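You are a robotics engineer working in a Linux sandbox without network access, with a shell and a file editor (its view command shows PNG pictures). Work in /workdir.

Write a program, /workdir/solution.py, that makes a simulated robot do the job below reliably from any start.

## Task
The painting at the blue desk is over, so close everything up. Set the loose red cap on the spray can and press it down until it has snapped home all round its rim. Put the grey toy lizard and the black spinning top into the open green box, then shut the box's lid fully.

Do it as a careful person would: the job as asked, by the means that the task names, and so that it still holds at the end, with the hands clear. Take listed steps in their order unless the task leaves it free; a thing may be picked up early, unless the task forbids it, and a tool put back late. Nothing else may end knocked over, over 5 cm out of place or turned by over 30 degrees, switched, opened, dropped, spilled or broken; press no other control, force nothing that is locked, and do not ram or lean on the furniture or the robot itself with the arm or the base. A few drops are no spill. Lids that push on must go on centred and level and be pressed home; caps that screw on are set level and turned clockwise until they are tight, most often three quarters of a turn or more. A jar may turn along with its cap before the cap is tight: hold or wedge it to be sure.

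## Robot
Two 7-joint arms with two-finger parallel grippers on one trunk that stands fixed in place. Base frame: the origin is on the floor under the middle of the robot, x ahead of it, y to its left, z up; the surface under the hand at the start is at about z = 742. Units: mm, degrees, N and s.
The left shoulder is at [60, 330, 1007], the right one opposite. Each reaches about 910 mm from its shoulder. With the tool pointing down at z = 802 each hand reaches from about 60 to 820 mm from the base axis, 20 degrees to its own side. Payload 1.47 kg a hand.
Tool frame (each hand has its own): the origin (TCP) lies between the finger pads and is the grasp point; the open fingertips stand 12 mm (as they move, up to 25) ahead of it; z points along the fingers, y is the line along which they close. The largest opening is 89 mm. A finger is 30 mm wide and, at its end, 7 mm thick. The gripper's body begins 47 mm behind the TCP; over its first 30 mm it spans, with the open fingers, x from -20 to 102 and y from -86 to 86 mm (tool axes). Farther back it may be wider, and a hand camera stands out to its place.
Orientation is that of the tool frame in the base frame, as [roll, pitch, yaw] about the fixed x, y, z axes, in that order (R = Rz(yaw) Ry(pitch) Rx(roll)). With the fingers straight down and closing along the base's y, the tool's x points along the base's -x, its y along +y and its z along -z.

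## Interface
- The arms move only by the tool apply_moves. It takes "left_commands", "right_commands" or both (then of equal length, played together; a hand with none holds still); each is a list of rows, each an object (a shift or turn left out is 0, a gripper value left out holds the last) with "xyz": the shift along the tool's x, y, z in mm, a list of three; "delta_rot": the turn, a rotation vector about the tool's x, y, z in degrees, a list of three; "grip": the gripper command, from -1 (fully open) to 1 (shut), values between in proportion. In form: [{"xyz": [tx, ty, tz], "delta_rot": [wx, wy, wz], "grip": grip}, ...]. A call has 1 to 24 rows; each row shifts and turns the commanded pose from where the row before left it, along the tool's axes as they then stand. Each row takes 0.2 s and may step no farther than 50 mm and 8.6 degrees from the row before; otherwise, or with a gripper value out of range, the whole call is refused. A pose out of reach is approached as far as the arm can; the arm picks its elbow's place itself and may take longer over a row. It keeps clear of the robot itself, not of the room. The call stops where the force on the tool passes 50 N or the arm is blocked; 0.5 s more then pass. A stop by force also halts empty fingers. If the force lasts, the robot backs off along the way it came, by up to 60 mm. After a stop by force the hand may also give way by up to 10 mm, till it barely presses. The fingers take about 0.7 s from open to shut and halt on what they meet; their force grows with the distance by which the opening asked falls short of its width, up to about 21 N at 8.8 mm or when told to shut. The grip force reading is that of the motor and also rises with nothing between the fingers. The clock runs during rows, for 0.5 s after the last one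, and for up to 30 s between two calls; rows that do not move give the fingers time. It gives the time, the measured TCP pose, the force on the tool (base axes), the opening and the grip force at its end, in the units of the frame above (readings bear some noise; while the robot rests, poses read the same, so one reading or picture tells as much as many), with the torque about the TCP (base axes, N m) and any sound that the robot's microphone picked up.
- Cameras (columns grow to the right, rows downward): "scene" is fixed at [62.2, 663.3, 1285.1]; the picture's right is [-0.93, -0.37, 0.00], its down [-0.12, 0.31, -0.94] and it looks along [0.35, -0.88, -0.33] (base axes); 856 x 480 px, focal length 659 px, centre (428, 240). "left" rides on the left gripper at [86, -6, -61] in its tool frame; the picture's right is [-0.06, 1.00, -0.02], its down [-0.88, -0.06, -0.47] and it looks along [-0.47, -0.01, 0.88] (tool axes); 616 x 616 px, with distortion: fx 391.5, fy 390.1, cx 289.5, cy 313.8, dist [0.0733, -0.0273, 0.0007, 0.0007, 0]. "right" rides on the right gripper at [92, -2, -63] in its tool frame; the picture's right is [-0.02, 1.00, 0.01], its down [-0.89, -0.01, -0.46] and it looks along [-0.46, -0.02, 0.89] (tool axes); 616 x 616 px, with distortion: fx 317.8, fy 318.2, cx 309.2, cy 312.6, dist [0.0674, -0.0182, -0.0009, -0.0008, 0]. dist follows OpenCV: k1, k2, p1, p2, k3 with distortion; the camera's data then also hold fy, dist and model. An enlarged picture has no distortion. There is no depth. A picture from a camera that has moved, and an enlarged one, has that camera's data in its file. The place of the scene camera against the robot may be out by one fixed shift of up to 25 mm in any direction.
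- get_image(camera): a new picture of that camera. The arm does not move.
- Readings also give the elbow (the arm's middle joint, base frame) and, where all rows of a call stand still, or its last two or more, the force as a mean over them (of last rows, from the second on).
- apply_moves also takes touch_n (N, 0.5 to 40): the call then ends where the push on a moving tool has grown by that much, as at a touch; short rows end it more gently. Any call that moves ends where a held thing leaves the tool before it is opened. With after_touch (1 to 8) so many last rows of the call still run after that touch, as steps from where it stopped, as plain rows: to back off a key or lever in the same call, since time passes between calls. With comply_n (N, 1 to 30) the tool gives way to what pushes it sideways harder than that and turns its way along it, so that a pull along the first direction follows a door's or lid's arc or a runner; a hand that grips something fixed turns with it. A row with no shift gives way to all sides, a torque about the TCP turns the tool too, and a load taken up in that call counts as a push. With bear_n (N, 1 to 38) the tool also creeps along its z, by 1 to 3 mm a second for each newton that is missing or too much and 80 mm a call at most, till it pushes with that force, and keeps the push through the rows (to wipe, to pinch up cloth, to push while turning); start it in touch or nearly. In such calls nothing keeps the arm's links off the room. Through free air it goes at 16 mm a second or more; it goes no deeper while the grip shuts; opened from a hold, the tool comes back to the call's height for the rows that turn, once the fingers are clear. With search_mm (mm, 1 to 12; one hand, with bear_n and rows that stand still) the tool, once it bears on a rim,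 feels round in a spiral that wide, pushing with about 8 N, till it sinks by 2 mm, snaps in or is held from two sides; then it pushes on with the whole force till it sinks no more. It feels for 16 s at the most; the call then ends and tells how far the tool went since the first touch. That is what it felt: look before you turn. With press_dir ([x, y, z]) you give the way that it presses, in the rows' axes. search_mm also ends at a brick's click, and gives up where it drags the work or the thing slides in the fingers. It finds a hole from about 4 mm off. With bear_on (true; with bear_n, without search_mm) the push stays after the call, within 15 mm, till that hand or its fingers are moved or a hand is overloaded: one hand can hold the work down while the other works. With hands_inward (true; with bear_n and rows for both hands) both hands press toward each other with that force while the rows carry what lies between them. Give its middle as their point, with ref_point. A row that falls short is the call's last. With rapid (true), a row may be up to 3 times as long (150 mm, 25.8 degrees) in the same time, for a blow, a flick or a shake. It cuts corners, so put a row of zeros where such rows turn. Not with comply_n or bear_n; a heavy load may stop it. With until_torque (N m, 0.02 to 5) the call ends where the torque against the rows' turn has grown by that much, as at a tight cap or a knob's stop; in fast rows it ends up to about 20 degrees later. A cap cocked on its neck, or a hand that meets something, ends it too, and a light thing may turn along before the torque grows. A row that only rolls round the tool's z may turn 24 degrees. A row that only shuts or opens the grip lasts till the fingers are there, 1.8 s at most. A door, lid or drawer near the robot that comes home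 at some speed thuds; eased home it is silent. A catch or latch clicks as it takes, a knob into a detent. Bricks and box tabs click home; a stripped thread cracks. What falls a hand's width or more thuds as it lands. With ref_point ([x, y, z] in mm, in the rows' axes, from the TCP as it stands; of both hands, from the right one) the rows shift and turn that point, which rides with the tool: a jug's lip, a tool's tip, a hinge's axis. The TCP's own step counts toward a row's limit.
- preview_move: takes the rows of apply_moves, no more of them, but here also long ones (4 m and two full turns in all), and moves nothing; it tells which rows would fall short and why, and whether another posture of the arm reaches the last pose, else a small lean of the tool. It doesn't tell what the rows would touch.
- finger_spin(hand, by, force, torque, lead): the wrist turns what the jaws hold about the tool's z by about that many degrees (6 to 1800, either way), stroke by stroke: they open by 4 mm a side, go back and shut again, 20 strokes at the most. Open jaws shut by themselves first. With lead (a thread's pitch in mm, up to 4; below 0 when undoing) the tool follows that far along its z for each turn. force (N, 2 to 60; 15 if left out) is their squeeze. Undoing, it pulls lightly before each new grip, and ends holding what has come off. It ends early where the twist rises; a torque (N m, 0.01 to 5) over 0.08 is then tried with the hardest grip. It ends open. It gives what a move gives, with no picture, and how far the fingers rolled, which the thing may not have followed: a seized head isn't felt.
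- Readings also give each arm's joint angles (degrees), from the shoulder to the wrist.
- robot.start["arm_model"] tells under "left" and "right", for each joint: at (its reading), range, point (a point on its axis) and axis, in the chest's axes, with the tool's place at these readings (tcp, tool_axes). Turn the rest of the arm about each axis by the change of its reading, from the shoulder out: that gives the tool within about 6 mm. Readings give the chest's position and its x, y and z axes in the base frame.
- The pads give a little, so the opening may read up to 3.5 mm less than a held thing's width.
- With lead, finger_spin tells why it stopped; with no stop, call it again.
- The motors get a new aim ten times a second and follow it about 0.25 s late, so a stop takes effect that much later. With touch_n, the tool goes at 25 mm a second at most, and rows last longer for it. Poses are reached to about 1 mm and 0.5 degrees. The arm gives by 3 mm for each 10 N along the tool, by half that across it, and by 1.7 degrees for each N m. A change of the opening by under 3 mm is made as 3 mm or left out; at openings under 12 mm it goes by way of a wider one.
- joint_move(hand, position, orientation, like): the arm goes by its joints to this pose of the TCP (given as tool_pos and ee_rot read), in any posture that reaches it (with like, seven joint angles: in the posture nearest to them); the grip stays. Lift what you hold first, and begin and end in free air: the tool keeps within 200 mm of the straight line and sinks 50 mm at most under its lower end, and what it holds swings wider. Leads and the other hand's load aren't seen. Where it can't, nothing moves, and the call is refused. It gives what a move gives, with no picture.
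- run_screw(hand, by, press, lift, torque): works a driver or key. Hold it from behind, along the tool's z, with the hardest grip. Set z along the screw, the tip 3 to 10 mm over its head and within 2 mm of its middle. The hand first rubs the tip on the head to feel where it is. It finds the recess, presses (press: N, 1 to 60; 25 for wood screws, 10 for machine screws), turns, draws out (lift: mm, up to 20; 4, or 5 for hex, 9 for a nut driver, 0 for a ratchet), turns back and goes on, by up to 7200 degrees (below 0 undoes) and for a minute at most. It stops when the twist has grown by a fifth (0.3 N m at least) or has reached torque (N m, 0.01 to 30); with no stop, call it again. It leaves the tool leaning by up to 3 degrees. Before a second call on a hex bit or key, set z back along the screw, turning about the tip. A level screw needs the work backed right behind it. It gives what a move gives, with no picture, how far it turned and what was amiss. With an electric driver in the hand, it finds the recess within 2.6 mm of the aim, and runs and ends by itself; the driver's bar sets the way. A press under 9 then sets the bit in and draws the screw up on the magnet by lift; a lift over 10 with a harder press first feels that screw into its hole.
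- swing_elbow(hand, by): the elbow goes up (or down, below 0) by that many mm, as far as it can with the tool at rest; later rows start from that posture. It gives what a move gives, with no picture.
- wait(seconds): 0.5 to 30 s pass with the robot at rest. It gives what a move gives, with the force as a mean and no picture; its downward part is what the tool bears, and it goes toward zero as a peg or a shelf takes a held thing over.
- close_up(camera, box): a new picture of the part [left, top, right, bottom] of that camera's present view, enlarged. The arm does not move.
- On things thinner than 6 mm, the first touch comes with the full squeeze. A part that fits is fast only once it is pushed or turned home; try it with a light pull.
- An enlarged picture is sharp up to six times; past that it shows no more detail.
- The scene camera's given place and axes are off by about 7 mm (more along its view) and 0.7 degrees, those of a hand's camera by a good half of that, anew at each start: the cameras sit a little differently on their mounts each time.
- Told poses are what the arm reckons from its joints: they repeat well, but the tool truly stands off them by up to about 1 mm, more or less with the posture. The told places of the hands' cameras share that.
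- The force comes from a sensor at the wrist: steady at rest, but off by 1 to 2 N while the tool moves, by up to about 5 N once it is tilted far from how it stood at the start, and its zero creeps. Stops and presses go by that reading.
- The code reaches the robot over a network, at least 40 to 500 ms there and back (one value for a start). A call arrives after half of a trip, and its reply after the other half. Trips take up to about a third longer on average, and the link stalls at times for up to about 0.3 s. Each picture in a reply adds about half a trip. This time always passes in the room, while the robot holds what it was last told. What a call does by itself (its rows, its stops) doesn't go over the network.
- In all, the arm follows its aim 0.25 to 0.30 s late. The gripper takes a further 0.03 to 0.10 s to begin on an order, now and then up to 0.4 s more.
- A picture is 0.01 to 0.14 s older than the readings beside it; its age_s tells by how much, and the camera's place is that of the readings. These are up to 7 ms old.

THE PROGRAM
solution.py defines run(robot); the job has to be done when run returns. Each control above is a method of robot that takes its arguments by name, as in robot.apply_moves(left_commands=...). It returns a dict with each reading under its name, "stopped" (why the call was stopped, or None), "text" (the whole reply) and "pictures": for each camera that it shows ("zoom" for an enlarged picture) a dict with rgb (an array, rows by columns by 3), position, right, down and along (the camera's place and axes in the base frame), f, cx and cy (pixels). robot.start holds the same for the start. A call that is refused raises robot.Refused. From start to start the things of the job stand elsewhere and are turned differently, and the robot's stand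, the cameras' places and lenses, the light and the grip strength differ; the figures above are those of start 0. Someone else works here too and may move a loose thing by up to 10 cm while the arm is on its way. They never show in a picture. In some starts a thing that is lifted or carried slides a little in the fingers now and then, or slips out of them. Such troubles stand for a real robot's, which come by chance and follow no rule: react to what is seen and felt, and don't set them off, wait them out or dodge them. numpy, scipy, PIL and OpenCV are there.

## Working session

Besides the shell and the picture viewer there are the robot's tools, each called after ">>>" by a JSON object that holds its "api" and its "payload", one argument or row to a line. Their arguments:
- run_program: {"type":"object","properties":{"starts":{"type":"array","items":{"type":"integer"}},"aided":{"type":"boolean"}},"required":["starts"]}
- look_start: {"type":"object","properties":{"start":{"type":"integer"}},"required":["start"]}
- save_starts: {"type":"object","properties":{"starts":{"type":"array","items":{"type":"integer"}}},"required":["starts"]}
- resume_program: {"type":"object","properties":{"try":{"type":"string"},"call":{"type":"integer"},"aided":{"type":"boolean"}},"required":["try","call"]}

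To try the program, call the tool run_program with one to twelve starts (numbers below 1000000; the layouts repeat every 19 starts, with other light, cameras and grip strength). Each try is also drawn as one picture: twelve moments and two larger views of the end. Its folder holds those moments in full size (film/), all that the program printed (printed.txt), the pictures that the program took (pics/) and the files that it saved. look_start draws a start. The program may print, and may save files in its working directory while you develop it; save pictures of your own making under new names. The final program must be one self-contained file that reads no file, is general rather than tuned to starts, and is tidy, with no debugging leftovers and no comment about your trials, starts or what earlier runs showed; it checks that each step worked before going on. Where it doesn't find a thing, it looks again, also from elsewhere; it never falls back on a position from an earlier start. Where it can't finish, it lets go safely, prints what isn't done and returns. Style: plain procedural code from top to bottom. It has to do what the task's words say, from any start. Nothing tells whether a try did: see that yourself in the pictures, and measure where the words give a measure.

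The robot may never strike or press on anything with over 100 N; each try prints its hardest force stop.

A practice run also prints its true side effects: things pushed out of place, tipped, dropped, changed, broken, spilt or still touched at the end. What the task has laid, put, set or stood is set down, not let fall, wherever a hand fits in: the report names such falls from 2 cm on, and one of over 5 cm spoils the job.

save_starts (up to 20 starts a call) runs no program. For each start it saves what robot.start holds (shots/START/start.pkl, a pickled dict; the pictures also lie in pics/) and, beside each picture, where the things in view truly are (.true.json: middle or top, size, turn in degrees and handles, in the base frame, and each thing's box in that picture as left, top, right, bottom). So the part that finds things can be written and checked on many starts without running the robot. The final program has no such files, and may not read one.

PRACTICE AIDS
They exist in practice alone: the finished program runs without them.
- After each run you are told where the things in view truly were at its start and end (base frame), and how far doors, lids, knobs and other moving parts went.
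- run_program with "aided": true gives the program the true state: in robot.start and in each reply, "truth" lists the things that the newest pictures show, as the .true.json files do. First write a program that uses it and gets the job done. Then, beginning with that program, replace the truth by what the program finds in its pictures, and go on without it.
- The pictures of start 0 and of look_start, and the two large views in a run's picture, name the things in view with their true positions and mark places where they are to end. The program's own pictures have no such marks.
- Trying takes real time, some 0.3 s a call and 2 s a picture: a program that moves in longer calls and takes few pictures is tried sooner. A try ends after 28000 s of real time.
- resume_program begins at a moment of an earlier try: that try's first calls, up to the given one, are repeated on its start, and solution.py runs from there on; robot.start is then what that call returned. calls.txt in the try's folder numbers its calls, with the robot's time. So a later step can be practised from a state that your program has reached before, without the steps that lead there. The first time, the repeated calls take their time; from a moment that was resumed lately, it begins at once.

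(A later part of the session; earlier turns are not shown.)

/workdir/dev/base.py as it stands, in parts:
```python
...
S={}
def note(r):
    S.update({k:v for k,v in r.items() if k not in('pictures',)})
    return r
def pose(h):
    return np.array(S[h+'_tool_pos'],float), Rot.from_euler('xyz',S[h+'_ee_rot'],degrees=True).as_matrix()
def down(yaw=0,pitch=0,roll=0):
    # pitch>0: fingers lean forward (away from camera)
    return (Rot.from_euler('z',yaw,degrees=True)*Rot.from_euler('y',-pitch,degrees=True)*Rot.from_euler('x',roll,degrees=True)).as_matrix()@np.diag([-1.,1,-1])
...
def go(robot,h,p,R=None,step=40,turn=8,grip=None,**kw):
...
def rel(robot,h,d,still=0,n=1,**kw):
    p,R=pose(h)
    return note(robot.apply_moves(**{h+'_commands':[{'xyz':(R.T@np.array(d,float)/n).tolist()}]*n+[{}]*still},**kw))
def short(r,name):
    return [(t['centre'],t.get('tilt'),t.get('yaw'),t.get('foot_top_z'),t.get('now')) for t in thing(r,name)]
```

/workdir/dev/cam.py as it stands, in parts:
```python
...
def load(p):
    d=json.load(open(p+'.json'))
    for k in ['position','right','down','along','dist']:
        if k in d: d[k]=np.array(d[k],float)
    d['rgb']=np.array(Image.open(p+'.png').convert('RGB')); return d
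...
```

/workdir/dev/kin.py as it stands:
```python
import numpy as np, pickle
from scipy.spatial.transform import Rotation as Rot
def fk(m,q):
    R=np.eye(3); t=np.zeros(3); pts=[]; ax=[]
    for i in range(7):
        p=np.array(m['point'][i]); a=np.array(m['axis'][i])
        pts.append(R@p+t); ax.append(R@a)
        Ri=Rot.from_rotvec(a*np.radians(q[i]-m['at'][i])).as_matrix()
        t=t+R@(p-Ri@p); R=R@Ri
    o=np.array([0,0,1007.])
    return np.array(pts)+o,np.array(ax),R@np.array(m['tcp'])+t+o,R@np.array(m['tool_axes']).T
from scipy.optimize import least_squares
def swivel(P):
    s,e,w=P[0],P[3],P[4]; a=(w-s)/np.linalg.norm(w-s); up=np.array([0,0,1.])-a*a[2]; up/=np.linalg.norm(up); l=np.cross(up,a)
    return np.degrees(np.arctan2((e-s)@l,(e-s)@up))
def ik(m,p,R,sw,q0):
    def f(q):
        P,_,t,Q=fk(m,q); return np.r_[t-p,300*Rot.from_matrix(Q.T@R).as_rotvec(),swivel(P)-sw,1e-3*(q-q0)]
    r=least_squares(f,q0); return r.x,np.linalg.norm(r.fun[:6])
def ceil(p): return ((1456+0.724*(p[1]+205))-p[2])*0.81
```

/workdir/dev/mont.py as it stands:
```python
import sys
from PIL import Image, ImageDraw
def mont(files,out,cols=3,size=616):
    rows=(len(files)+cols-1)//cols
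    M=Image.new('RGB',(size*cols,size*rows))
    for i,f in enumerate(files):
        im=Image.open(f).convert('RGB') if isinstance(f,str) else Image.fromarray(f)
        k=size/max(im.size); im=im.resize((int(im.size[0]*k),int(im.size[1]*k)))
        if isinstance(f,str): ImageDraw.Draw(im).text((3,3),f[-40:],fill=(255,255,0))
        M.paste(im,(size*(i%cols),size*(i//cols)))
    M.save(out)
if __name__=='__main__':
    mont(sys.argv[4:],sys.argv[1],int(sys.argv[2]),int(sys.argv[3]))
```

```bash
cd /workdir; cut -c1-200 runs/007_start0/printed.txt | head -50;  python3 dev/mont.py v/a.png 5 380 $(ls runs/007_start0/pics/*.png | grep -v 000_)
```

```text
go left [ 330  260 1080] -> [ 330.3  260.2 1080.1] rot err 0.22  [0.1, 0.1, -0.1] [33.9, -40.3, -13.0, 131.8, -8.2, 87.7, -155.7] 
go right [ 480 -330  950] -> [ 479.9 -330.3  949.5] rot err 0.22  [0.2, 0.2, 0.2] [-94.6, -59.6, 71.2, 124.0, 54.7, 87.1, 107.2] 
go right [ 674.9 -417.6  861. ] -> [ 675.6 -417.6  862.6] rot err 0.44  [0.3, -0.2, 0.0] [-145.2, -57.5, 112.2, 82.0, 53.9, 76.2, 35.6] 
go right [ 674.9 -417.6  786. ] -> [ 674.6 -418.   786.3] rot err 0.37  [0.3, 0.3, 0.4] [-145.5, -63.4, 116.3, 85.1, 59.1, 68.9, 33.9] 
go right [ 674.9 -417.6  751. ] -> [ 675.  -417.7  772.8] rot err 0.37 stopped in row 6 (right hand): the force on the tool changed by as muc [0.0, -0.3, 0.1] [-145.8, -64.6, 117.1, 85.0, 60.0, 67.9, 
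[314.0, -213.9, 1111.0] tip 31.799999999999955 21.15560528014099
grip right 1 0.0 15.4 [0.0, 0.0, 1.2] None
go right [ 674.9 -417.6  871. ] -> [ 674.3 -417.   832.1] rot err 0.22 stopped in row 2 (right hand): the held thing left the tool; the comma [0.3, -0.3, -0.1] [-144.7, -60.2, 113.1, 83.6, 56.3, 73.6,
[([676.0, -422.0, 747.0], 0, -72.0, [741.0, 752.0], None), ([602.0, -396.0, 747.0], 0, -32.0, [741.0, 752.0], None)]
go right [ 374.5 -328.2  915. ] -> [ 375.  -328.1  915.5] rot err 0.23  [0.0, 0.2, 0.0] [-70.2, -72.7, 58.5, 153.0, 60.3, 82.0, 120.3] 
go right [ 370.  -127.7  915. ] -> [ 369.3 -126.9  914.8] rot err 0.14  [-0.2, -0.1, -0.1] [-48.6, -73.9, 67.0, 141.8, 63.6, 83.0, 154.0] 
[-85.8, -91.0, 1108.2]
go right [ 392.  -128.8  760. ] -> [ 388.7 -128.8  771.5] rot err 0.14 stopped in row 7 (right hand): the force on the tool changed by as muc [-0.2, -0.1, 0.2] [-56.0, -68.2, 94.5, 144.6, 82.7, 62.2, 
["stopped in row 7 (right hand): the force on the tool changed by as much as was asked; the commanded pose now lies on the row's line, as far along as the tool got"]
grip right -0.12739571589627952 50.0 0.1 [0.0, 0.4, 0.1] None
go right [ 370.  -127.7  915. ] -> [ 370.  -128.1  914.8] rot err 0.11  [0.1, 0.2, -0.2] [-45.7, -67.4, 67.1, 142.4, 59.9, 77.2, 156.4] 
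[([676.0, -422.0, 747.0], 0, -72.0, [741.0, 752.0], None)] [([391.0, -126.0, 801.0], 0, -93.0, [742.0, 860.0], None)]
go right [ 374.5 -328.2  915. ] -> [ 374.2 -328.5  915.1] rot err 0.17  [0.2, 0.4, -0.2] [-59.8, -58.6, 54.1, 154.4, 50.6, 69.1, 127.8] 
go right [ 567. -309.  941.] -> [ 568.6 -309.4  941.7] rot err 0.3  [0.2, -0.1, -0.1] [-110.5, -30.6, 101.2, 108.6, 32.5, 68.7, 99.2] 
go right [ 667. -259.  861.] -> [ 667.1 -259.1  860.1] rot err 0.37  [0.4, -0.2, -0.1] [-131.4, -50.5, 119.9, 86.4, 45.0, 69.8, 101.7] 
[255.1, -178.1, 1172.9]
go right [ 667.  -259.   799.6] -> [ 667.2 -259.7  799. ] rot err 0.33  [0.3, -0.3, 0.0] [-132.9, -54.7, 124.1, 88.8, 48.8, 63.3, 99.7] 
grip right 1 49.6 21.1 [-0.2, -0.3, 0.1] None
go right [ 667. -259.  891.] -> [ 665.6 -258.5  890.3] rot err 0.14  [0.1, -0.3, -0.3] [-131.4, -47.6, 119.2, 85.1, 42.7, 72.5, 102.9] 
[([666.0, -258.0, 858.0], 0, -53.0, [836.0, 881.0], None)]
go right [ 374.5 -328.2  945. ] -> [ 375.3 -329.2  945.5] rot err 0.32  [0.0, -0.2, 0.1] [-57.8, -57.7, 48.6, 151.6, 45.1, 71.4, 130.1] 
go right [ 359.1 -145.1  945. ] -> [ 360.1 -145.2  944.8] rot err 0.29  [-0.1, -0.1, -0.3] [-44.0, -67.6, 60.6, 142.7, 54.8, 80.6, 155.6] 
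go right [ 379.1 -146.2  790. ] -> [ 376.5 -147.9  804. ] rot err 0.3 stopped in row 7 (right hand): the force on the tool changed by as muc [0.1, 0.1, -0.1] [-50.9, -65.8, 86.9, 149.0, 76.8, 63.1, 14
["stopped in row 7 (right hand): the force on the tool changed by as much as was asked; the commanded pose now lies on the row's line, as far along as the tool got"]
grip right -0.30777903043968435 58.1 0.0 [0.2, 0.5, 0.6] None
go right [ 359.1 -145.1  945. ] -> [ 359.7 -143.8  944.3] rot err 0.24  [0.2, -0.2, -0.1] [-43.5, -67.2, 60.6, 142.8, 54.6, 80.1, 156.5] 
[([385.0, -150.0, 768.0], 0, -104.0, [745.0, 790.0], None)] [([392.0, -128.0, 801.0], 0, -93.0, [742.0, 860.0], None)]
go right [ 400.3 -409.7  945. ] -> [ 400.5 -409.9  944.7] rot err 0.39  [-0.1, 0.0, 0.2] [-71.1, -44.7, 49.7, 146.5, 40.8, 64.4, 121.3] 
go left [ 475.9 -133.6 1048.6] -> [ 476.  -133.8 1049.8] rot err 0.24  [-0.2, -0.2, 0.5] [46.6, 33.1, 2.4, 57.7, -1.1, 89.3, -134.4] 
go left [ 475.9 -133.6  978.6] -> [ 475.6 -133.3  977.1] rot err 0.3  [0.1, 0.3, 0.0] [46.1, 30.9, 3.0, 73.1, -1.9, 76.1, -133.9] 
go left [ 460.  -132.8  980. ] -> [ 459.8 -132.5  979.5] rot err 0.24  [-0.4, 0.4, -0.4] [46.5, 28.3, 3.6, 76.7, -1.6, 75.2, -133.0] 
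90 [([446.0, -131.0, 917.0], None, None, None, 112.0)] [([392.0, -128.0, 801.0], 0, -93.0, [742.0, 860.0], None)]
go left [ 444.  -131.9  978.6] -> [ 443.7 -132.6  979.6] rot err 0.28  [0.2, 0.2, -0.2] [47.4, 25.7, 4.0, 80.7, -1.9, 73.6, -131.4] 
80 [([439.0, -131.0, 917.0], None, None, None, 104.3)] [([392.0, -128.0, 801.0], 0, -93.0, [742.0, 860.0], None)]
go left [ 428.6 -131.1  974.5] -> [ 428.5 -130.9  974.2] rot err 0.22  [0.3, 0.0, -0.1] [47.8, 23.4, 4.5, 85.0, -2.0, 71.6, -130.3] 
70 [([429.0, -130.0, 915.0], None, None, None, 94.1)] [([392.0, -128.0, 801.0], 0, -93.0, [742.0, 860.0], None)]
go left [ 414.  -130.4  967.7] -> [ 414.3 -130.8  968.3] rot err 0.42  [0.2, 0.0, 0.5] [50.6, 21.6, 2.3, 88.6, -0.9, 69.7, -130.4] 
60 [([421.0, -130.0, 912.0], None, None, None, 84.4)] [([392.0, -128.0, 801.0], 0, -93.0, [742.0, 860.0], None)]
go left [ 400.9 -129.7  958.5] -> [ 400.9 -129.7  958.5] rot err 0.24  [0.1, 0.0, 0.1] [51.2, 20.1, 2.7, 92.3, -1.0, 67.5, -128.7] 
50 [([413.0, -129.0, 907.0], None, None, None, 73.9)] [([392.0, -128.0, 801.0], 0, -93.0, [742.0, 860.0], None)]
go left [ 389.6 -129.1  947.1] -> [ 389.5 -128.5  946.2] rot err 0.37  [-0.4, 0.3, 0.0] [51.5, 19.3, 3.1, 95.4, -0.9, 65.6, -128.0] 
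40 [([406.0, -129.0, 900.0], None, None, None, 63.2)] [([392.0, -128.0, 801.0], 0, -93.0, [742.0, 860.0], None)]
go left [ 380.4 -128.6  934. ] -> [ 380.9 -129.   934.1] rot err 0.44  [0.1, 0.2, 0.1] [51.9, 18.9, 3.6, 98.1, -1.1, 63.3, -127.6] 
30 [([400.0, -129.0, 893.0], None, None, None, 53.8)] [([392.0, -128.0, 801.0], 0, -93.0, [742.0, 860.0], None)]
go left [ 373.6 -128.3  919.5] -> [ 373.4 -127.8  920. ] rot err 0.37  [0.0, 0.1, 0.2] [52.3, 18.3, 3.8, 101.4, -1.6, 60.1, -126.1] 
```

View /workdir/v/a.png

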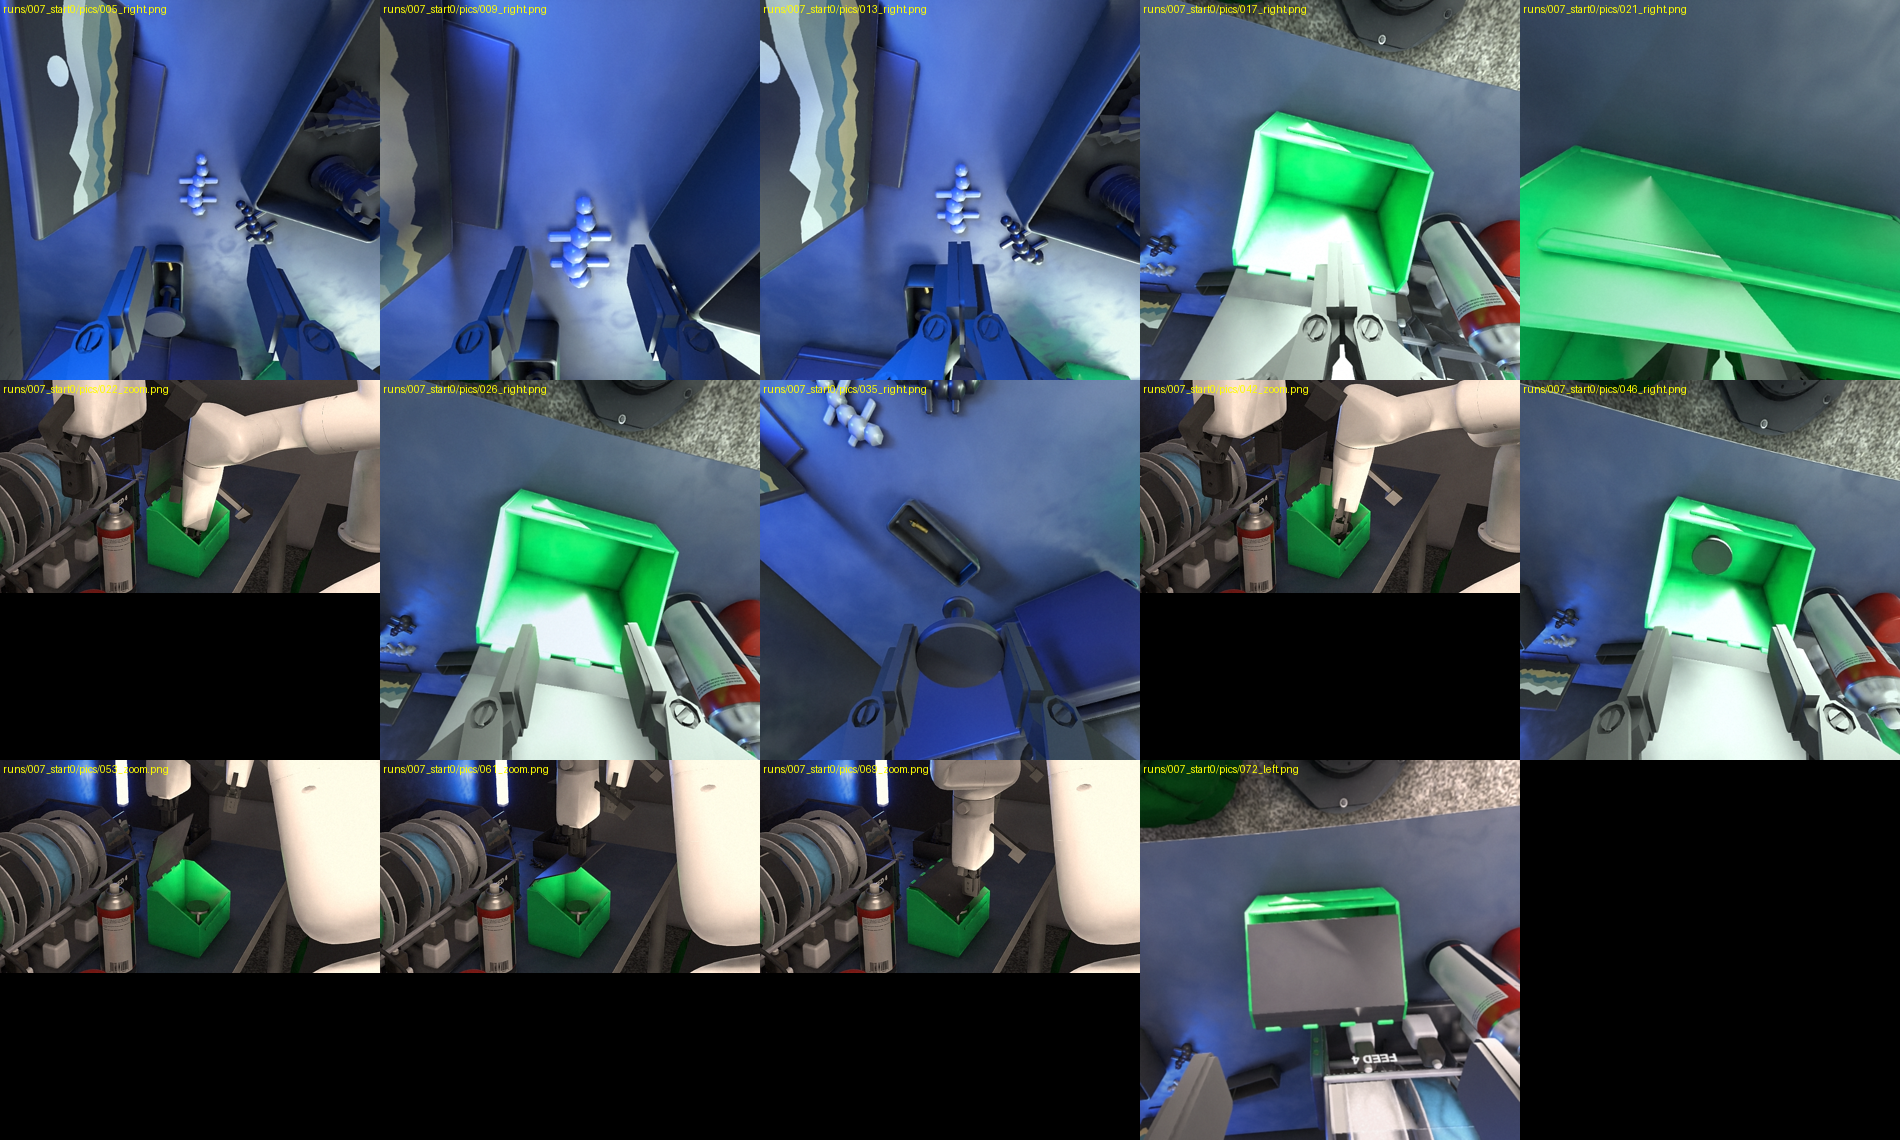

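```bash
cd /workdir; cat dev/base.py - > solution.py <<'E'
def run(robot):
    note(robot.wait(seconds=0.5)); h='left'
    Z=np.array([0,0,1.]); R=down(-3)
    go(robot,h,[350,-127,880],R,grip=1)
    r=go(robot,h,[350,-127,840],R,step=3,touch_n=2)
    p0=pose(h)[0]; tot=np.zeros(3)
    for i in range(16):
        d=np.r_[(p0-pose(h)[0])[:2],-2]; tot+=d
        r=rel(robot,h,d,2); print(S['left_tool_pos'],S['left_wrist_force'],r.get('heard'),short(r,'green parts box lid')[0][-1],short(r,'green parts box'))
        if S['left_wrist_force'][2]>36: break
    robot.close_up(camera='scene',box=[330,280,530,440])
    rel(robot,h,-tot+[0,0,8],n=4)
    go(robot,h,[350,-127,950],R,grip=-1)
    r=robot.get_image(camera='left'); print(short(r,'green parts box lid'),short(r,'green parts box'))
    robot.close_up(camera='scene',box=[330,280,530,440])
E
```

```text
(no output)
```

>>> {"api": "resume_program", "payload": {
  "try": "007_start0",
  "call": 57,
  "aided": true
}}

```text
start 0: the program ran to its end; ended at 119 s after 24 calls; force stops 0; side effects: none; picture: runs/008_start0/film.png
truly, at the start (base frame, mm): spray can middle [459.0, 45.0, 828.0], turned 94.0 degrees; toy lizard middle [676.0, -421.0, 747.0], turned -72.0 degrees; green parts box inside top [395.0, -129.0, 745.0], turned -93.0 degrees; spinning top middle [667.0, -259.0, 768.0], turned -53.0 degrees; green parts box lid middle [446.0, -132.0, 917.0], turned to 112.0 degrees (shut 0.0, open 112.0); spool feeder lid middle [674.0, 38.0, 934.0], turned to -0.0 degrees (shut 0.0, open 72.0); lid middle [453.0, 137.0, 766.0], turned -96.0 degrees; gantry lead middle [521.0, 281.0, 821.0]; green parts box middle [393.0, -129.0, 801.0], turned -93.0 degrees; filament spool middle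 [686.0, 83.0, 864.0], turned -2.0 degrees; filament spool middle [684.0, -5.0, 864.0], turned -2.0 degrees; filament spool middle [688.0, 171.0, 864.0], turned 177.0 degrees; open printer preheat button middle [390.0, 310.0, 767.0], slid to -0.0 (shut 0.0, open 3.0); filament spool middle [681.0, -93.0, 864.0], turned -2.0 degrees; open printer stop button middle [391.0, 338.0, 767.0], slid to -0.0 (shut 0.0, open 3.0); spool feeder dry button middle [524.0, -154.0, 776.0], slid to -0.0 (shut 0.0, open 3.0)
truly, at the end (base frame, mm): spray can middle [459.0, 45.0, 828.0], turned 94.0 degrees; toy lizard middle [676.0, -422.0, 747.0], turned -72.0 degrees; spinning top middle [387.0, -151.0, 768.0], turned -104.0 degrees; green parts box lid middle [398.0, -130.0, 846.0], turned to -0.0 degrees (shut 0.0, open 112.0); green parts box middle [395.0, -129.0, 801.0], turned -93.0 degrees; model tower middle [560.0, -473.0, 774.0], turned -92.0 degrees; spool feeder dry button middle [524.0, -154.0, 776.0], slid to -0.0 (shut 0.0, open 3.0); model tower middle [559.0, -566.0, 774.0], turned -12.0 degrees; toy lizard middle [602.0, -396.0, 747.0], turned -32.0 degrees; black tray middle [580.0, -520.0, 767.0], turned -92.0 degrees; model tree middle [600.0, -521.0, 778.0], turned -52.0 degrees; lid middle [453.0, 137.0, 766.0], turned -96.0 degrees; filament spool middle [681.0, -93.0, 864.0], turned -2.0 degrees; nozzle tray middle [673.0, -288.0, 755.0], turned -75.0 degrees; spool feeder lid middle [674.0, 38.0, 934.0], turned to -0.0 degrees (shut 0.0, open 72.0); filament spool middle [684.0, -5.0, 864.0], turned -2.0 degrees
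truly, parts that move: green parts box lid turns from 0 (shut) to 112 (open) degrees: 112 at the start, -0 to 112 on the way, -0 at the end; spool feeder lid turns from 0 (shut) to 72 (open) degrees: -0 at the start, -0 to -0 on the way, -0 at the end; open printer preheat button slides from 0 (shut) to 3 (open) mm: -0 at the start, -0 to -0 on the way, -0 at the end; open printer stop button slides from 0 (shut) to 3 (open) mm: -0 at the start, -0 to -0 on the way, -0 at the end; spool feeder dry button slides from 0 (shut) to 3 (open) mm: -0 at the start, -0 to -0 on the way, -0 at the end; open printer start button slides from 0 (shut) to 3 (open) mm: -0 at the start, -0 to -0 on the way, -0 at the end; open printer gantry slides from -112 (shut) to 100 (open) mm: -0 at the start, -0 to -0 on the way, -0 at the end
go left [ 350 -127  880] -> [ 350.1 -128.   880.4] rot err 0.1  [0.0, 0.0, 0.1] [50.3, 18.9, 8.1, 107.6, -3.2, 53.6, -123.2] 
go left [ 350 -127  840] -> [ 350.2 -126.5  857.7] rot err 0.1 stopped in row 10 (left hand): the force on the tool changed by as muc [-0.3, 0.5, 0.6] [52.3, 20.5, 5.7, 109.2, -2.5, 50.3, -123.7] 
[350.5, -126.9, 857.5] [-0.4, 1.0, 3.0] None 2.4 [([395.0, -130.0, 801.0], 0, -93.0, [742.0, 860.0], None)]
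[350.6, -126.9, 857.3] [-0.3, 0.3, 4.4] None 2.3 [([395.0, -130.0, 801.0], 0, -93.0, [742.0, 860.0], None)]
[350.0, -127.0, 856.8] [-0.1, 0.0, 6.7] None 2.2 [([395.0, -130.0, 801.0], 0, -93.0, [742.0, 860.0], None)]
[350.2, -127.0, 856.3] [-1.3, 1.4, 9.9] None 1.9 [([395.0, -130.0, 801.0], 0, -93.0, [742.0, 860.0], None)]
[350.0, -127.1, 855.9] [-2.0, 2.5, 11.8] None 1.8 [([395.0, -130.0, 801.0], 0, -93.0, [742.0, 860.0], None)]
[350.5, -127.1, 854.9] [-2.6, 1.0, 13.1] None 1.1 [([395.0, -130.0, 801.0], 0, -93.0, [742.0, 860.0], None)]
[351.1, -127.1, 854.0] [-1.1, 0.3, 13.2] click 0.3 [([395.0, -130.0, 801.0], 0, -93.0, [742.0, 860.0], None)]
[350.3, -127.1, 853.0] [-1.0, 0.2, 14.7] None -0.0 [([395.0, -130.0, 801.0], 0, -93.0, [742.0, 860.0], None)]
[350.3, -127.1, 852.9] [-2.5, 1.2, 17.8] None -0.0 [([395.0, -130.0, 801.0], 0, -93.0, [742.0, 860.0], None)]
[350.2, -127.0, 852.8] [-2.5, 0.7, 20.4] None -0.0 [([395.0, -130.0, 801.0], 0, -93.0, [742.0, 860.0], None)]
[350.2, -127.0, 852.8] [-3.6, 2.4, 24.0] None -0.0 [([395.0, -130.0, 801.0], 0, -93.0, [742.0, 860.0], None)]
[350.2, -126.9, 852.7] [-3.8, 2.2, 26.8] None -0.0 [([395.0, -130.0, 801.0], 0, -93.0, [742.0, 860.0], None)]
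[350.1, -126.9, 852.6] [-4.9, 3.9, 30.3] None -0.0 [([395.0, -130.0, 801.0], 0, -93.0, [742.0, 860.0], None)]
[350.1, -126.9, 852.5] [-5.3, 4.0, 33.0] None -0.0 [([395.0, -130.0, 801.0], 0, -93.0, [742.0, 860.0], None)]
[350.1, -126.9, 852.5] [-5.8, 4.9, 34.8] None -0.0 [([395.0, -130.0, 801.0], 0, -93.0, [742.0, 860.0], None)]
[350.1, -126.9, 852.5] [-8.4, 6.6, 38.5] None -0.0 [([395.0, -130.0, 801.0], 0, -93.0, [742.0, 860.0], None)]
go left [ 350 -127  950] -> [ 350.1 -126.7  949.8] rot err 0.17  [-0.1, 0.2, -0.3] [50.5, 14.4, 7.8, 101.9, -2.2, 63.7, -124.0] 
[([398.0, -130.0, 846.0], None, None, None, -0.0)] [([395.0, -129.0, 801.0], 0, -93.0, [742.0, 860.0], None)]
```

```bash
cd /workdir; d=$(ls -d runs/* | tail -1); echo $d; head -4 $d/printed.txt; ls $d/pics;  python3 dev/mont.py v/a.png 3 620 $(ls $d/pics/*.png | tail -3)
```

```text
runs/008_start0
go left [ 350 -127  880] -> [ 350.1 -128.   880.4] rot err 0.1  [0.0, 0.0, 0.1] [50.3, 18.9, 8.1, 107.6, -3.2, 53.6, -123.2] 
go left [ 350 -127  840] -> [ 350.2 -126.5  857.7] rot err 0.1 stopped in row 10 (left hand): the force on the tool changed by as muc [-0.3, 0.5, 0.6] [52.3, 20.5, 5.7, 109.2, -2.5, 50.3, -123.7] 
[350.5, -126.9, 857.5] [-0.4, 1.0, 3.0] None 2.4 [([395.0, -130.0, 801.0], 0, -93.0, [742.0, 860.0], None)]
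[350.6, -126.9, 857.3] [-0.3, 0.3, 4.4] None 2.3 [([395.0, -130.0, 801.0], 0, -93.0, [742.0, 860.0], None)]
073_left.json
073_left.png
097_zoom.json
097_zoom.png
101_left.json
101_left.png
102_zoom.json
102_zoom.png
```

View /workdir/v/a.png

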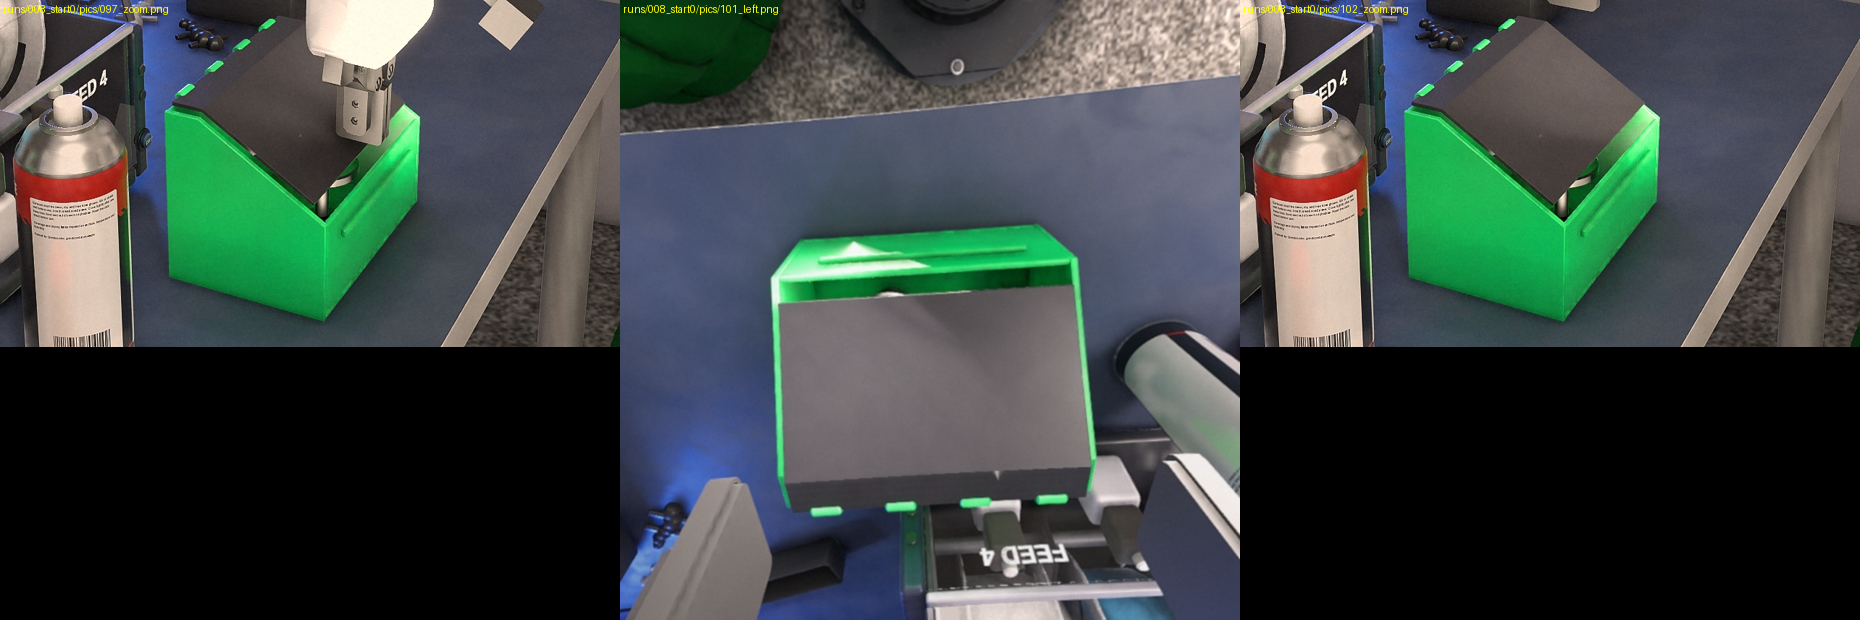

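>>> {"api": "save_starts", "payload": {
  "starts": [20,21,22,23,24,25,26,27,28,29,30,31,32,33,34,35,36,37,38,39]
}}

```text
shots/20: start.pkl, pics/000_scene.true.json, pics/000_right.true.json, pics/000_left.true.json
shots/21: start.pkl, pics/000_scene.true.json, pics/000_right.true.json, pics/000_left.true.json
shots/22: start.pkl, pics/000_scene.true.json, pics/000_right.true.json, pics/000_left.true.json
shots/23: start.pkl, pics/000_scene.true.json, pics/000_right.true.json, pics/000_left.true.json
shots/24: start.pkl, pics/000_scene.true.json, pics/000_right.true.json, pics/000_left.true.json
shots/25: start.pkl, pics/000_scene.true.json, pics/000_right.true.json, pics/000_left.true.json
shots/26: start.pkl, pics/000_scene.true.json, pics/000_right.true.json, pics/000_left.true.json
shots/27: start.pkl, pics/000_scene.true.json, pics/000_right.true.json, pics/000_left.true.json
shots/28: start.pkl, pics/000_scene.true.json, pics/000_right.true.json, pics/000_left.true.json
shots/29: start.pkl, pics/000_scene.true.json, pics/000_right.true.json, pics/000_left.true.json
shots/30: start.pkl, pics/000_scene.true.json, pics/000_right.true.json, pics/000_left.true.json
shots/31: start.pkl, pics/000_scene.true.json, pics/000_right.true.json, pics/000_left.true.json
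shots/32: start.pkl, pics/000_scene.true.json, pics/000_right.true.json, pics/000_left.true.json
shots/33: start.pkl, pics/000_scene.true.json, pics/000_right.true.json, pics/000_left.true.json
shots/34: start.pkl, pics/000_scene.true.json, pics/000_right.true.json, pics/000_left.true.json
shots/35: start.pkl, pics/000_scene.true.json, pics/000_right.true.json, pics/000_left.true.json
shots/36: start.pkl, pics/000_scene.true.json, pics/000_right.true.json, pics/000_left.true.json
shots/37: start.pkl, pics/000_scene.true.json, pics/000_right.true.json, pics/000_left.true.json
shots/38: start.pkl, pics/000_scene.true.json, pics/000_right.true.json, pics/000_left.true.json
shots/39: start.pkl, pics/000_scene.true.json, pics/000_right.true.json, pics/000_left.true.json
```

>>> {"api": "save_starts", "payload": {
  "starts": [40,41,42,43,44,45,46,47,48,49,50,51,52,53,54,55,56,57,58,59]
}}

```text
shots/40: start.pkl, pics/000_scene.true.json, pics/000_right.true.json, pics/000_left.true.json
shots/41: start.pkl, pics/000_scene.true.json, pics/000_right.true.json, pics/000_left.true.json
shots/42: start.pkl, pics/000_scene.true.json, pics/000_right.true.json, pics/000_left.true.json
shots/43: start.pkl, pics/000_scene.true.json, pics/000_right.true.json, pics/000_left.true.json
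shots/44: start.pkl, pics/000_scene.true.json, pics/000_right.true.json, pics/000_left.true.json
shots/45: start.pkl, pics/000_scene.true.json, pics/000_right.true.json, pics/000_left.true.json
shots/46: start.pkl, pics/000_scene.true.json, pics/000_right.true.json, pics/000_left.true.json
shots/47: start.pkl, pics/000_scene.true.json, pics/000_right.true.json, pics/000_left.true.json
shots/48: start.pkl, pics/000_scene.true.json, pics/000_right.true.json, pics/000_left.true.json
shots/49: start.pkl, pics/000_scene.true.json, pics/000_right.true.json, pics/000_left.true.json
shots/50: start.pkl, pics/000_scene.true.json, pics/000_right.true.json, pics/000_left.true.json
shots/51: start.pkl, pics/000_scene.true.json, pics/000_right.true.json, pics/000_left.true.json
shots/52: start.pkl, pics/000_scene.true.json, pics/000_right.true.json, pics/000_left.true.json
shots/53: start.pkl, pics/000_scene.true.json, pics/000_right.true.json, pics/000_left.true.json
shots/54: start.pkl, pics/000_scene.true.json, pics/000_right.true.json, pics/000_left.true.json
shots/55: start.pkl, pics/000_scene.true.json, pics/000_right.true.json, pics/000_left.true.json
shots/56: start.pkl, pics/000_scene.true.json, pics/000_right.true.json, pics/000_left.true.json
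shots/57: start.pkl, pics/000_scene.true.json, pics/000_right.true.json, pics/000_left.true.json
shots/58: start.pkl, pics/000_scene.true.json, pics/000_right.true.json, pics/000_left.true.json
shots/59: start.pkl, pics/000_scene.true.json, pics/000_right.true.json, pics/000_left.true.json
```

```bash
cd /workdir/dev; python3 -c "
from kin import *
np.set_printoptions(precision=0,suppress=True,linewidth=200)
I=lambda a:' '.join(str(round(x)) for x in a)
for s in range(20,60):
    d=pickle.load(open(f'../shots/{s}/start.pkl','rb'))
    print(s,'|',I(d['left_tool_pos']),'|',I(d['left_joint angles']),'|',I(d['right_tool_pos']),'|',I(d['right_joint angles']),'|',round(swivel(np.array(d['arm_model']['right']['point']))),I(np.abs(d['right_ee_rot'])-[180,0,180]))
"
```

```text
20 | 392 -1 1128 | 35 -1 10 91 0 90 -135 | 325 -380 1159 | -56 -43 25 116 17 104 146 | 39 0 0 0
21 | 378 103 1129 | 48 -16 -10 107 -3 89 -142 | 314 -234 1208 | -71 -57 33 102 34 125 150 | 88 0 0 0
22 | 382 86 1215 | 35 -8 2 84 0 104 -143 | 321 -224 1171 | -57 -54 35 110 31 114 160 | 72 0 0 0
23 | 321 21 1175 | 44 -11 5 94 1 97 -131 | 372 -338 1169 | -60 -39 34 109 21 104 153 | 43 0 0 0
24 | 458 63 1207 | 30 8 5 67 -1 105 -146 | 302 -248 1159 | -59 -58 32 115 30 115 154 | 76 0 0 0
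25 | 319 30 1167 | 43 -13 5 97 1 95 -132 | 351 -302 1144 | -50 -44 31 117 21 102 158 | 45 0 0 0
26 | 534 73 1116 | 0 17 36 74 -10 92 -145 | 358 -294 1150 | -47 -41 32 114 20 101 162 | 42 0 0 0
27 | 374 115 1129 | 54 -18 -16 108 -5 90 -141 | 528 -271 1164 | -106 -40 72 79 41 110 158 | 61 0 0 0
28 | 387 62 1174 | 35 -7 4 91 0 97 -141 | 312 -237 1151 | -54 -56 34 116 30 112 158 | 70 0 0 0
29 | 316 52 1220 | 42 -12 5 87 1 105 -134 | 443 -298 1121 | -71 -37 52 108 28 96 158 | 45 0 0 0
30 | 320 21 1179 | 11 -13 32 93 7 98 -136 | 297 -255 1178 | -58 -56 30 112 28 117 154 | 74 0 0 0
31 | 381 90 1176 | 45 -11 -7 94 -1 97 -142 | 452 -226 1140 | -73 -39 58 99 32 102 165 | 52 0 0 0
32 | 381 91 1196 | 38 -10 -1 90 0 100 -143 | 385 -258 1117 | -66 -51 44 115 34 104 155 | 62 0 0 0
33 | 373 121 1128 | 57 -20 -18 109 -6 90 -140 | 501 -186 1110 | -93 -53 65 92 50 108 160 | 73 0 0 0
34 | 529 74 1124 | 10 14 23 74 -5 92 -148 | 423 -337 1087 | -90 -57 51 115 42 104 136 | 71 0 0 0
35 | 383 83 1204 | 44 -8 -6 86 -1 102 -142 | 281 -154 1178 | -64 -66 34 106 41 129 159 | 101 0 0 0
36 | 376 109 1122 | 58 -18 -19 109 -6 88 -140 | 475 -243 1151 | -89 -44 61 92 40 108 157 | 64 0 0 0
37 | 391 23 1148 | 39 -3 4 91 0 92 -137 | 308 -242 1217 | -58 -49 32 102 27 120 158 | 71 0 0 0
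38 | 389 46 1098 | 38 -8 2 104 0 84 -140 | 459 -272 1099 | -96 -63 54 105 52 113 141 | 84 0 0 0
39 | 390 28 1074 | 38 -6 4 106 0 80 -138 | 340 -314 1186 | -59 -44 31 108 23 110 152 | 52 0 0 0
40 | 375 112 1152 | 53 -17 -15 103 -4 93 -141 | 469 -255 1119 | -98 -61 54 99 52 116 145 | 85 0 0 0
41 | 378 101 1200 | 42 -11 -5 90 -1 101 -143 | 473 -283 1128 | -84 -40 60 100 34 101 156 | 53 0 0 0
42 | 319 24 1149 | 43 -13 6 100 1 92 -131 | 366 -390 1138 | -62 -39 31 116 19 98 146 | 37 0 0 0
43 | 318 42 1138 | 37 -17 9 106 3 91 -134 | 290 -263 1173 | -59 -58 29 114 28 117 151 | 77 0 0 0
44 | 529 72 1119 | 10 14 23 75 -5 92 -148 | 422 -361 1092 | -90 -52 51 115 39 101 136 | 64 0 0 0
45 | 318 40 1167 | 43 -14 5 99 1 96 -133 | 420 -351 1106 | -59 -32 40 115 20 91 156 | 32 0 0 0
46 | 318 42 1139 | 37 -16 9 105 3 91 -134 | 272 -171 1105 | 18 -42 12 129 8 93 -153 | 16 0 0 0
47 | 379 99 1187 | 42 -12 -5 93 -1 99 -143 | 320 -226 1140 | -54 -56 36 117 31 111 160 | 70 0 0 0
48 | 376 109 1182 | 40 -14 -4 96 -1 98 -144 | 387 -253 1171 | -57 -39 41 104 26 106 164 | 49 0 0 0
49 | 390 33 1090 | 38 -7 4 104 0 82 -138 | 333 -322 1119 | -60 -52 32 123 26 103 148 | 56 0 0 0
50 | 384 81 1094 | 40 -13 -2 110 0 83 -142 | 392 -245 1180 | -69 -44 45 100 32 111 159 | 61 0 0 0
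51 | 386 66 1184 | 34 -7 4 89 1 98 -141 | 387 -254 1096 | -62 -50 45 119 33 99 157 | 58 0 0 0
52 | 374 117 1196 | 52 -14 -14 93 -4 101 -142 | 404 -226 1145 | -56 -38 46 107 27 101 169 | 47 0 0 0
53 | 391 28 1088 | 38 -6 4 104 0 82 -138 | 437 -307 1164 | -75 -36 50 100 28 103 156 | 47 0 0 0
54 | 372 122 1204 | 57 -15 -18 92 -5 102 -142 | 387 -253 1181 | -68 -44 44 101 31 111 158 | 61 0 0 0
55 | 386 63 1163 | 35 -8 4 94 1 95 -141 | 331 -210 1202 | -56 -48 37 102 30 116 165 | 67 0 0 0
56 | 389 48 1096 | 37 -9 4 105 0 84 -140 | 310 -239 1184 | -56 -53 32 109 28 116 158 | 71 0 0 0
57 | 382 88 1200 | 35 -9 1 88 0 101 -143 | 302 -249 1165 | -61 -59 32 114 31 117 152 | 79 0 0 0
58 | 391 -20 1117 | 39 2 8 90 0 88 -133 | 322 -332 1193 | -62 -46 29 108 22 112 147 | 55 0 0 0
59 | 376 108 1111 | 57 -18 -18 111 -6 86 -140 | 440 -322 1107 | -54 -27 42 112 18 89 164 | 28 0 0 0
```

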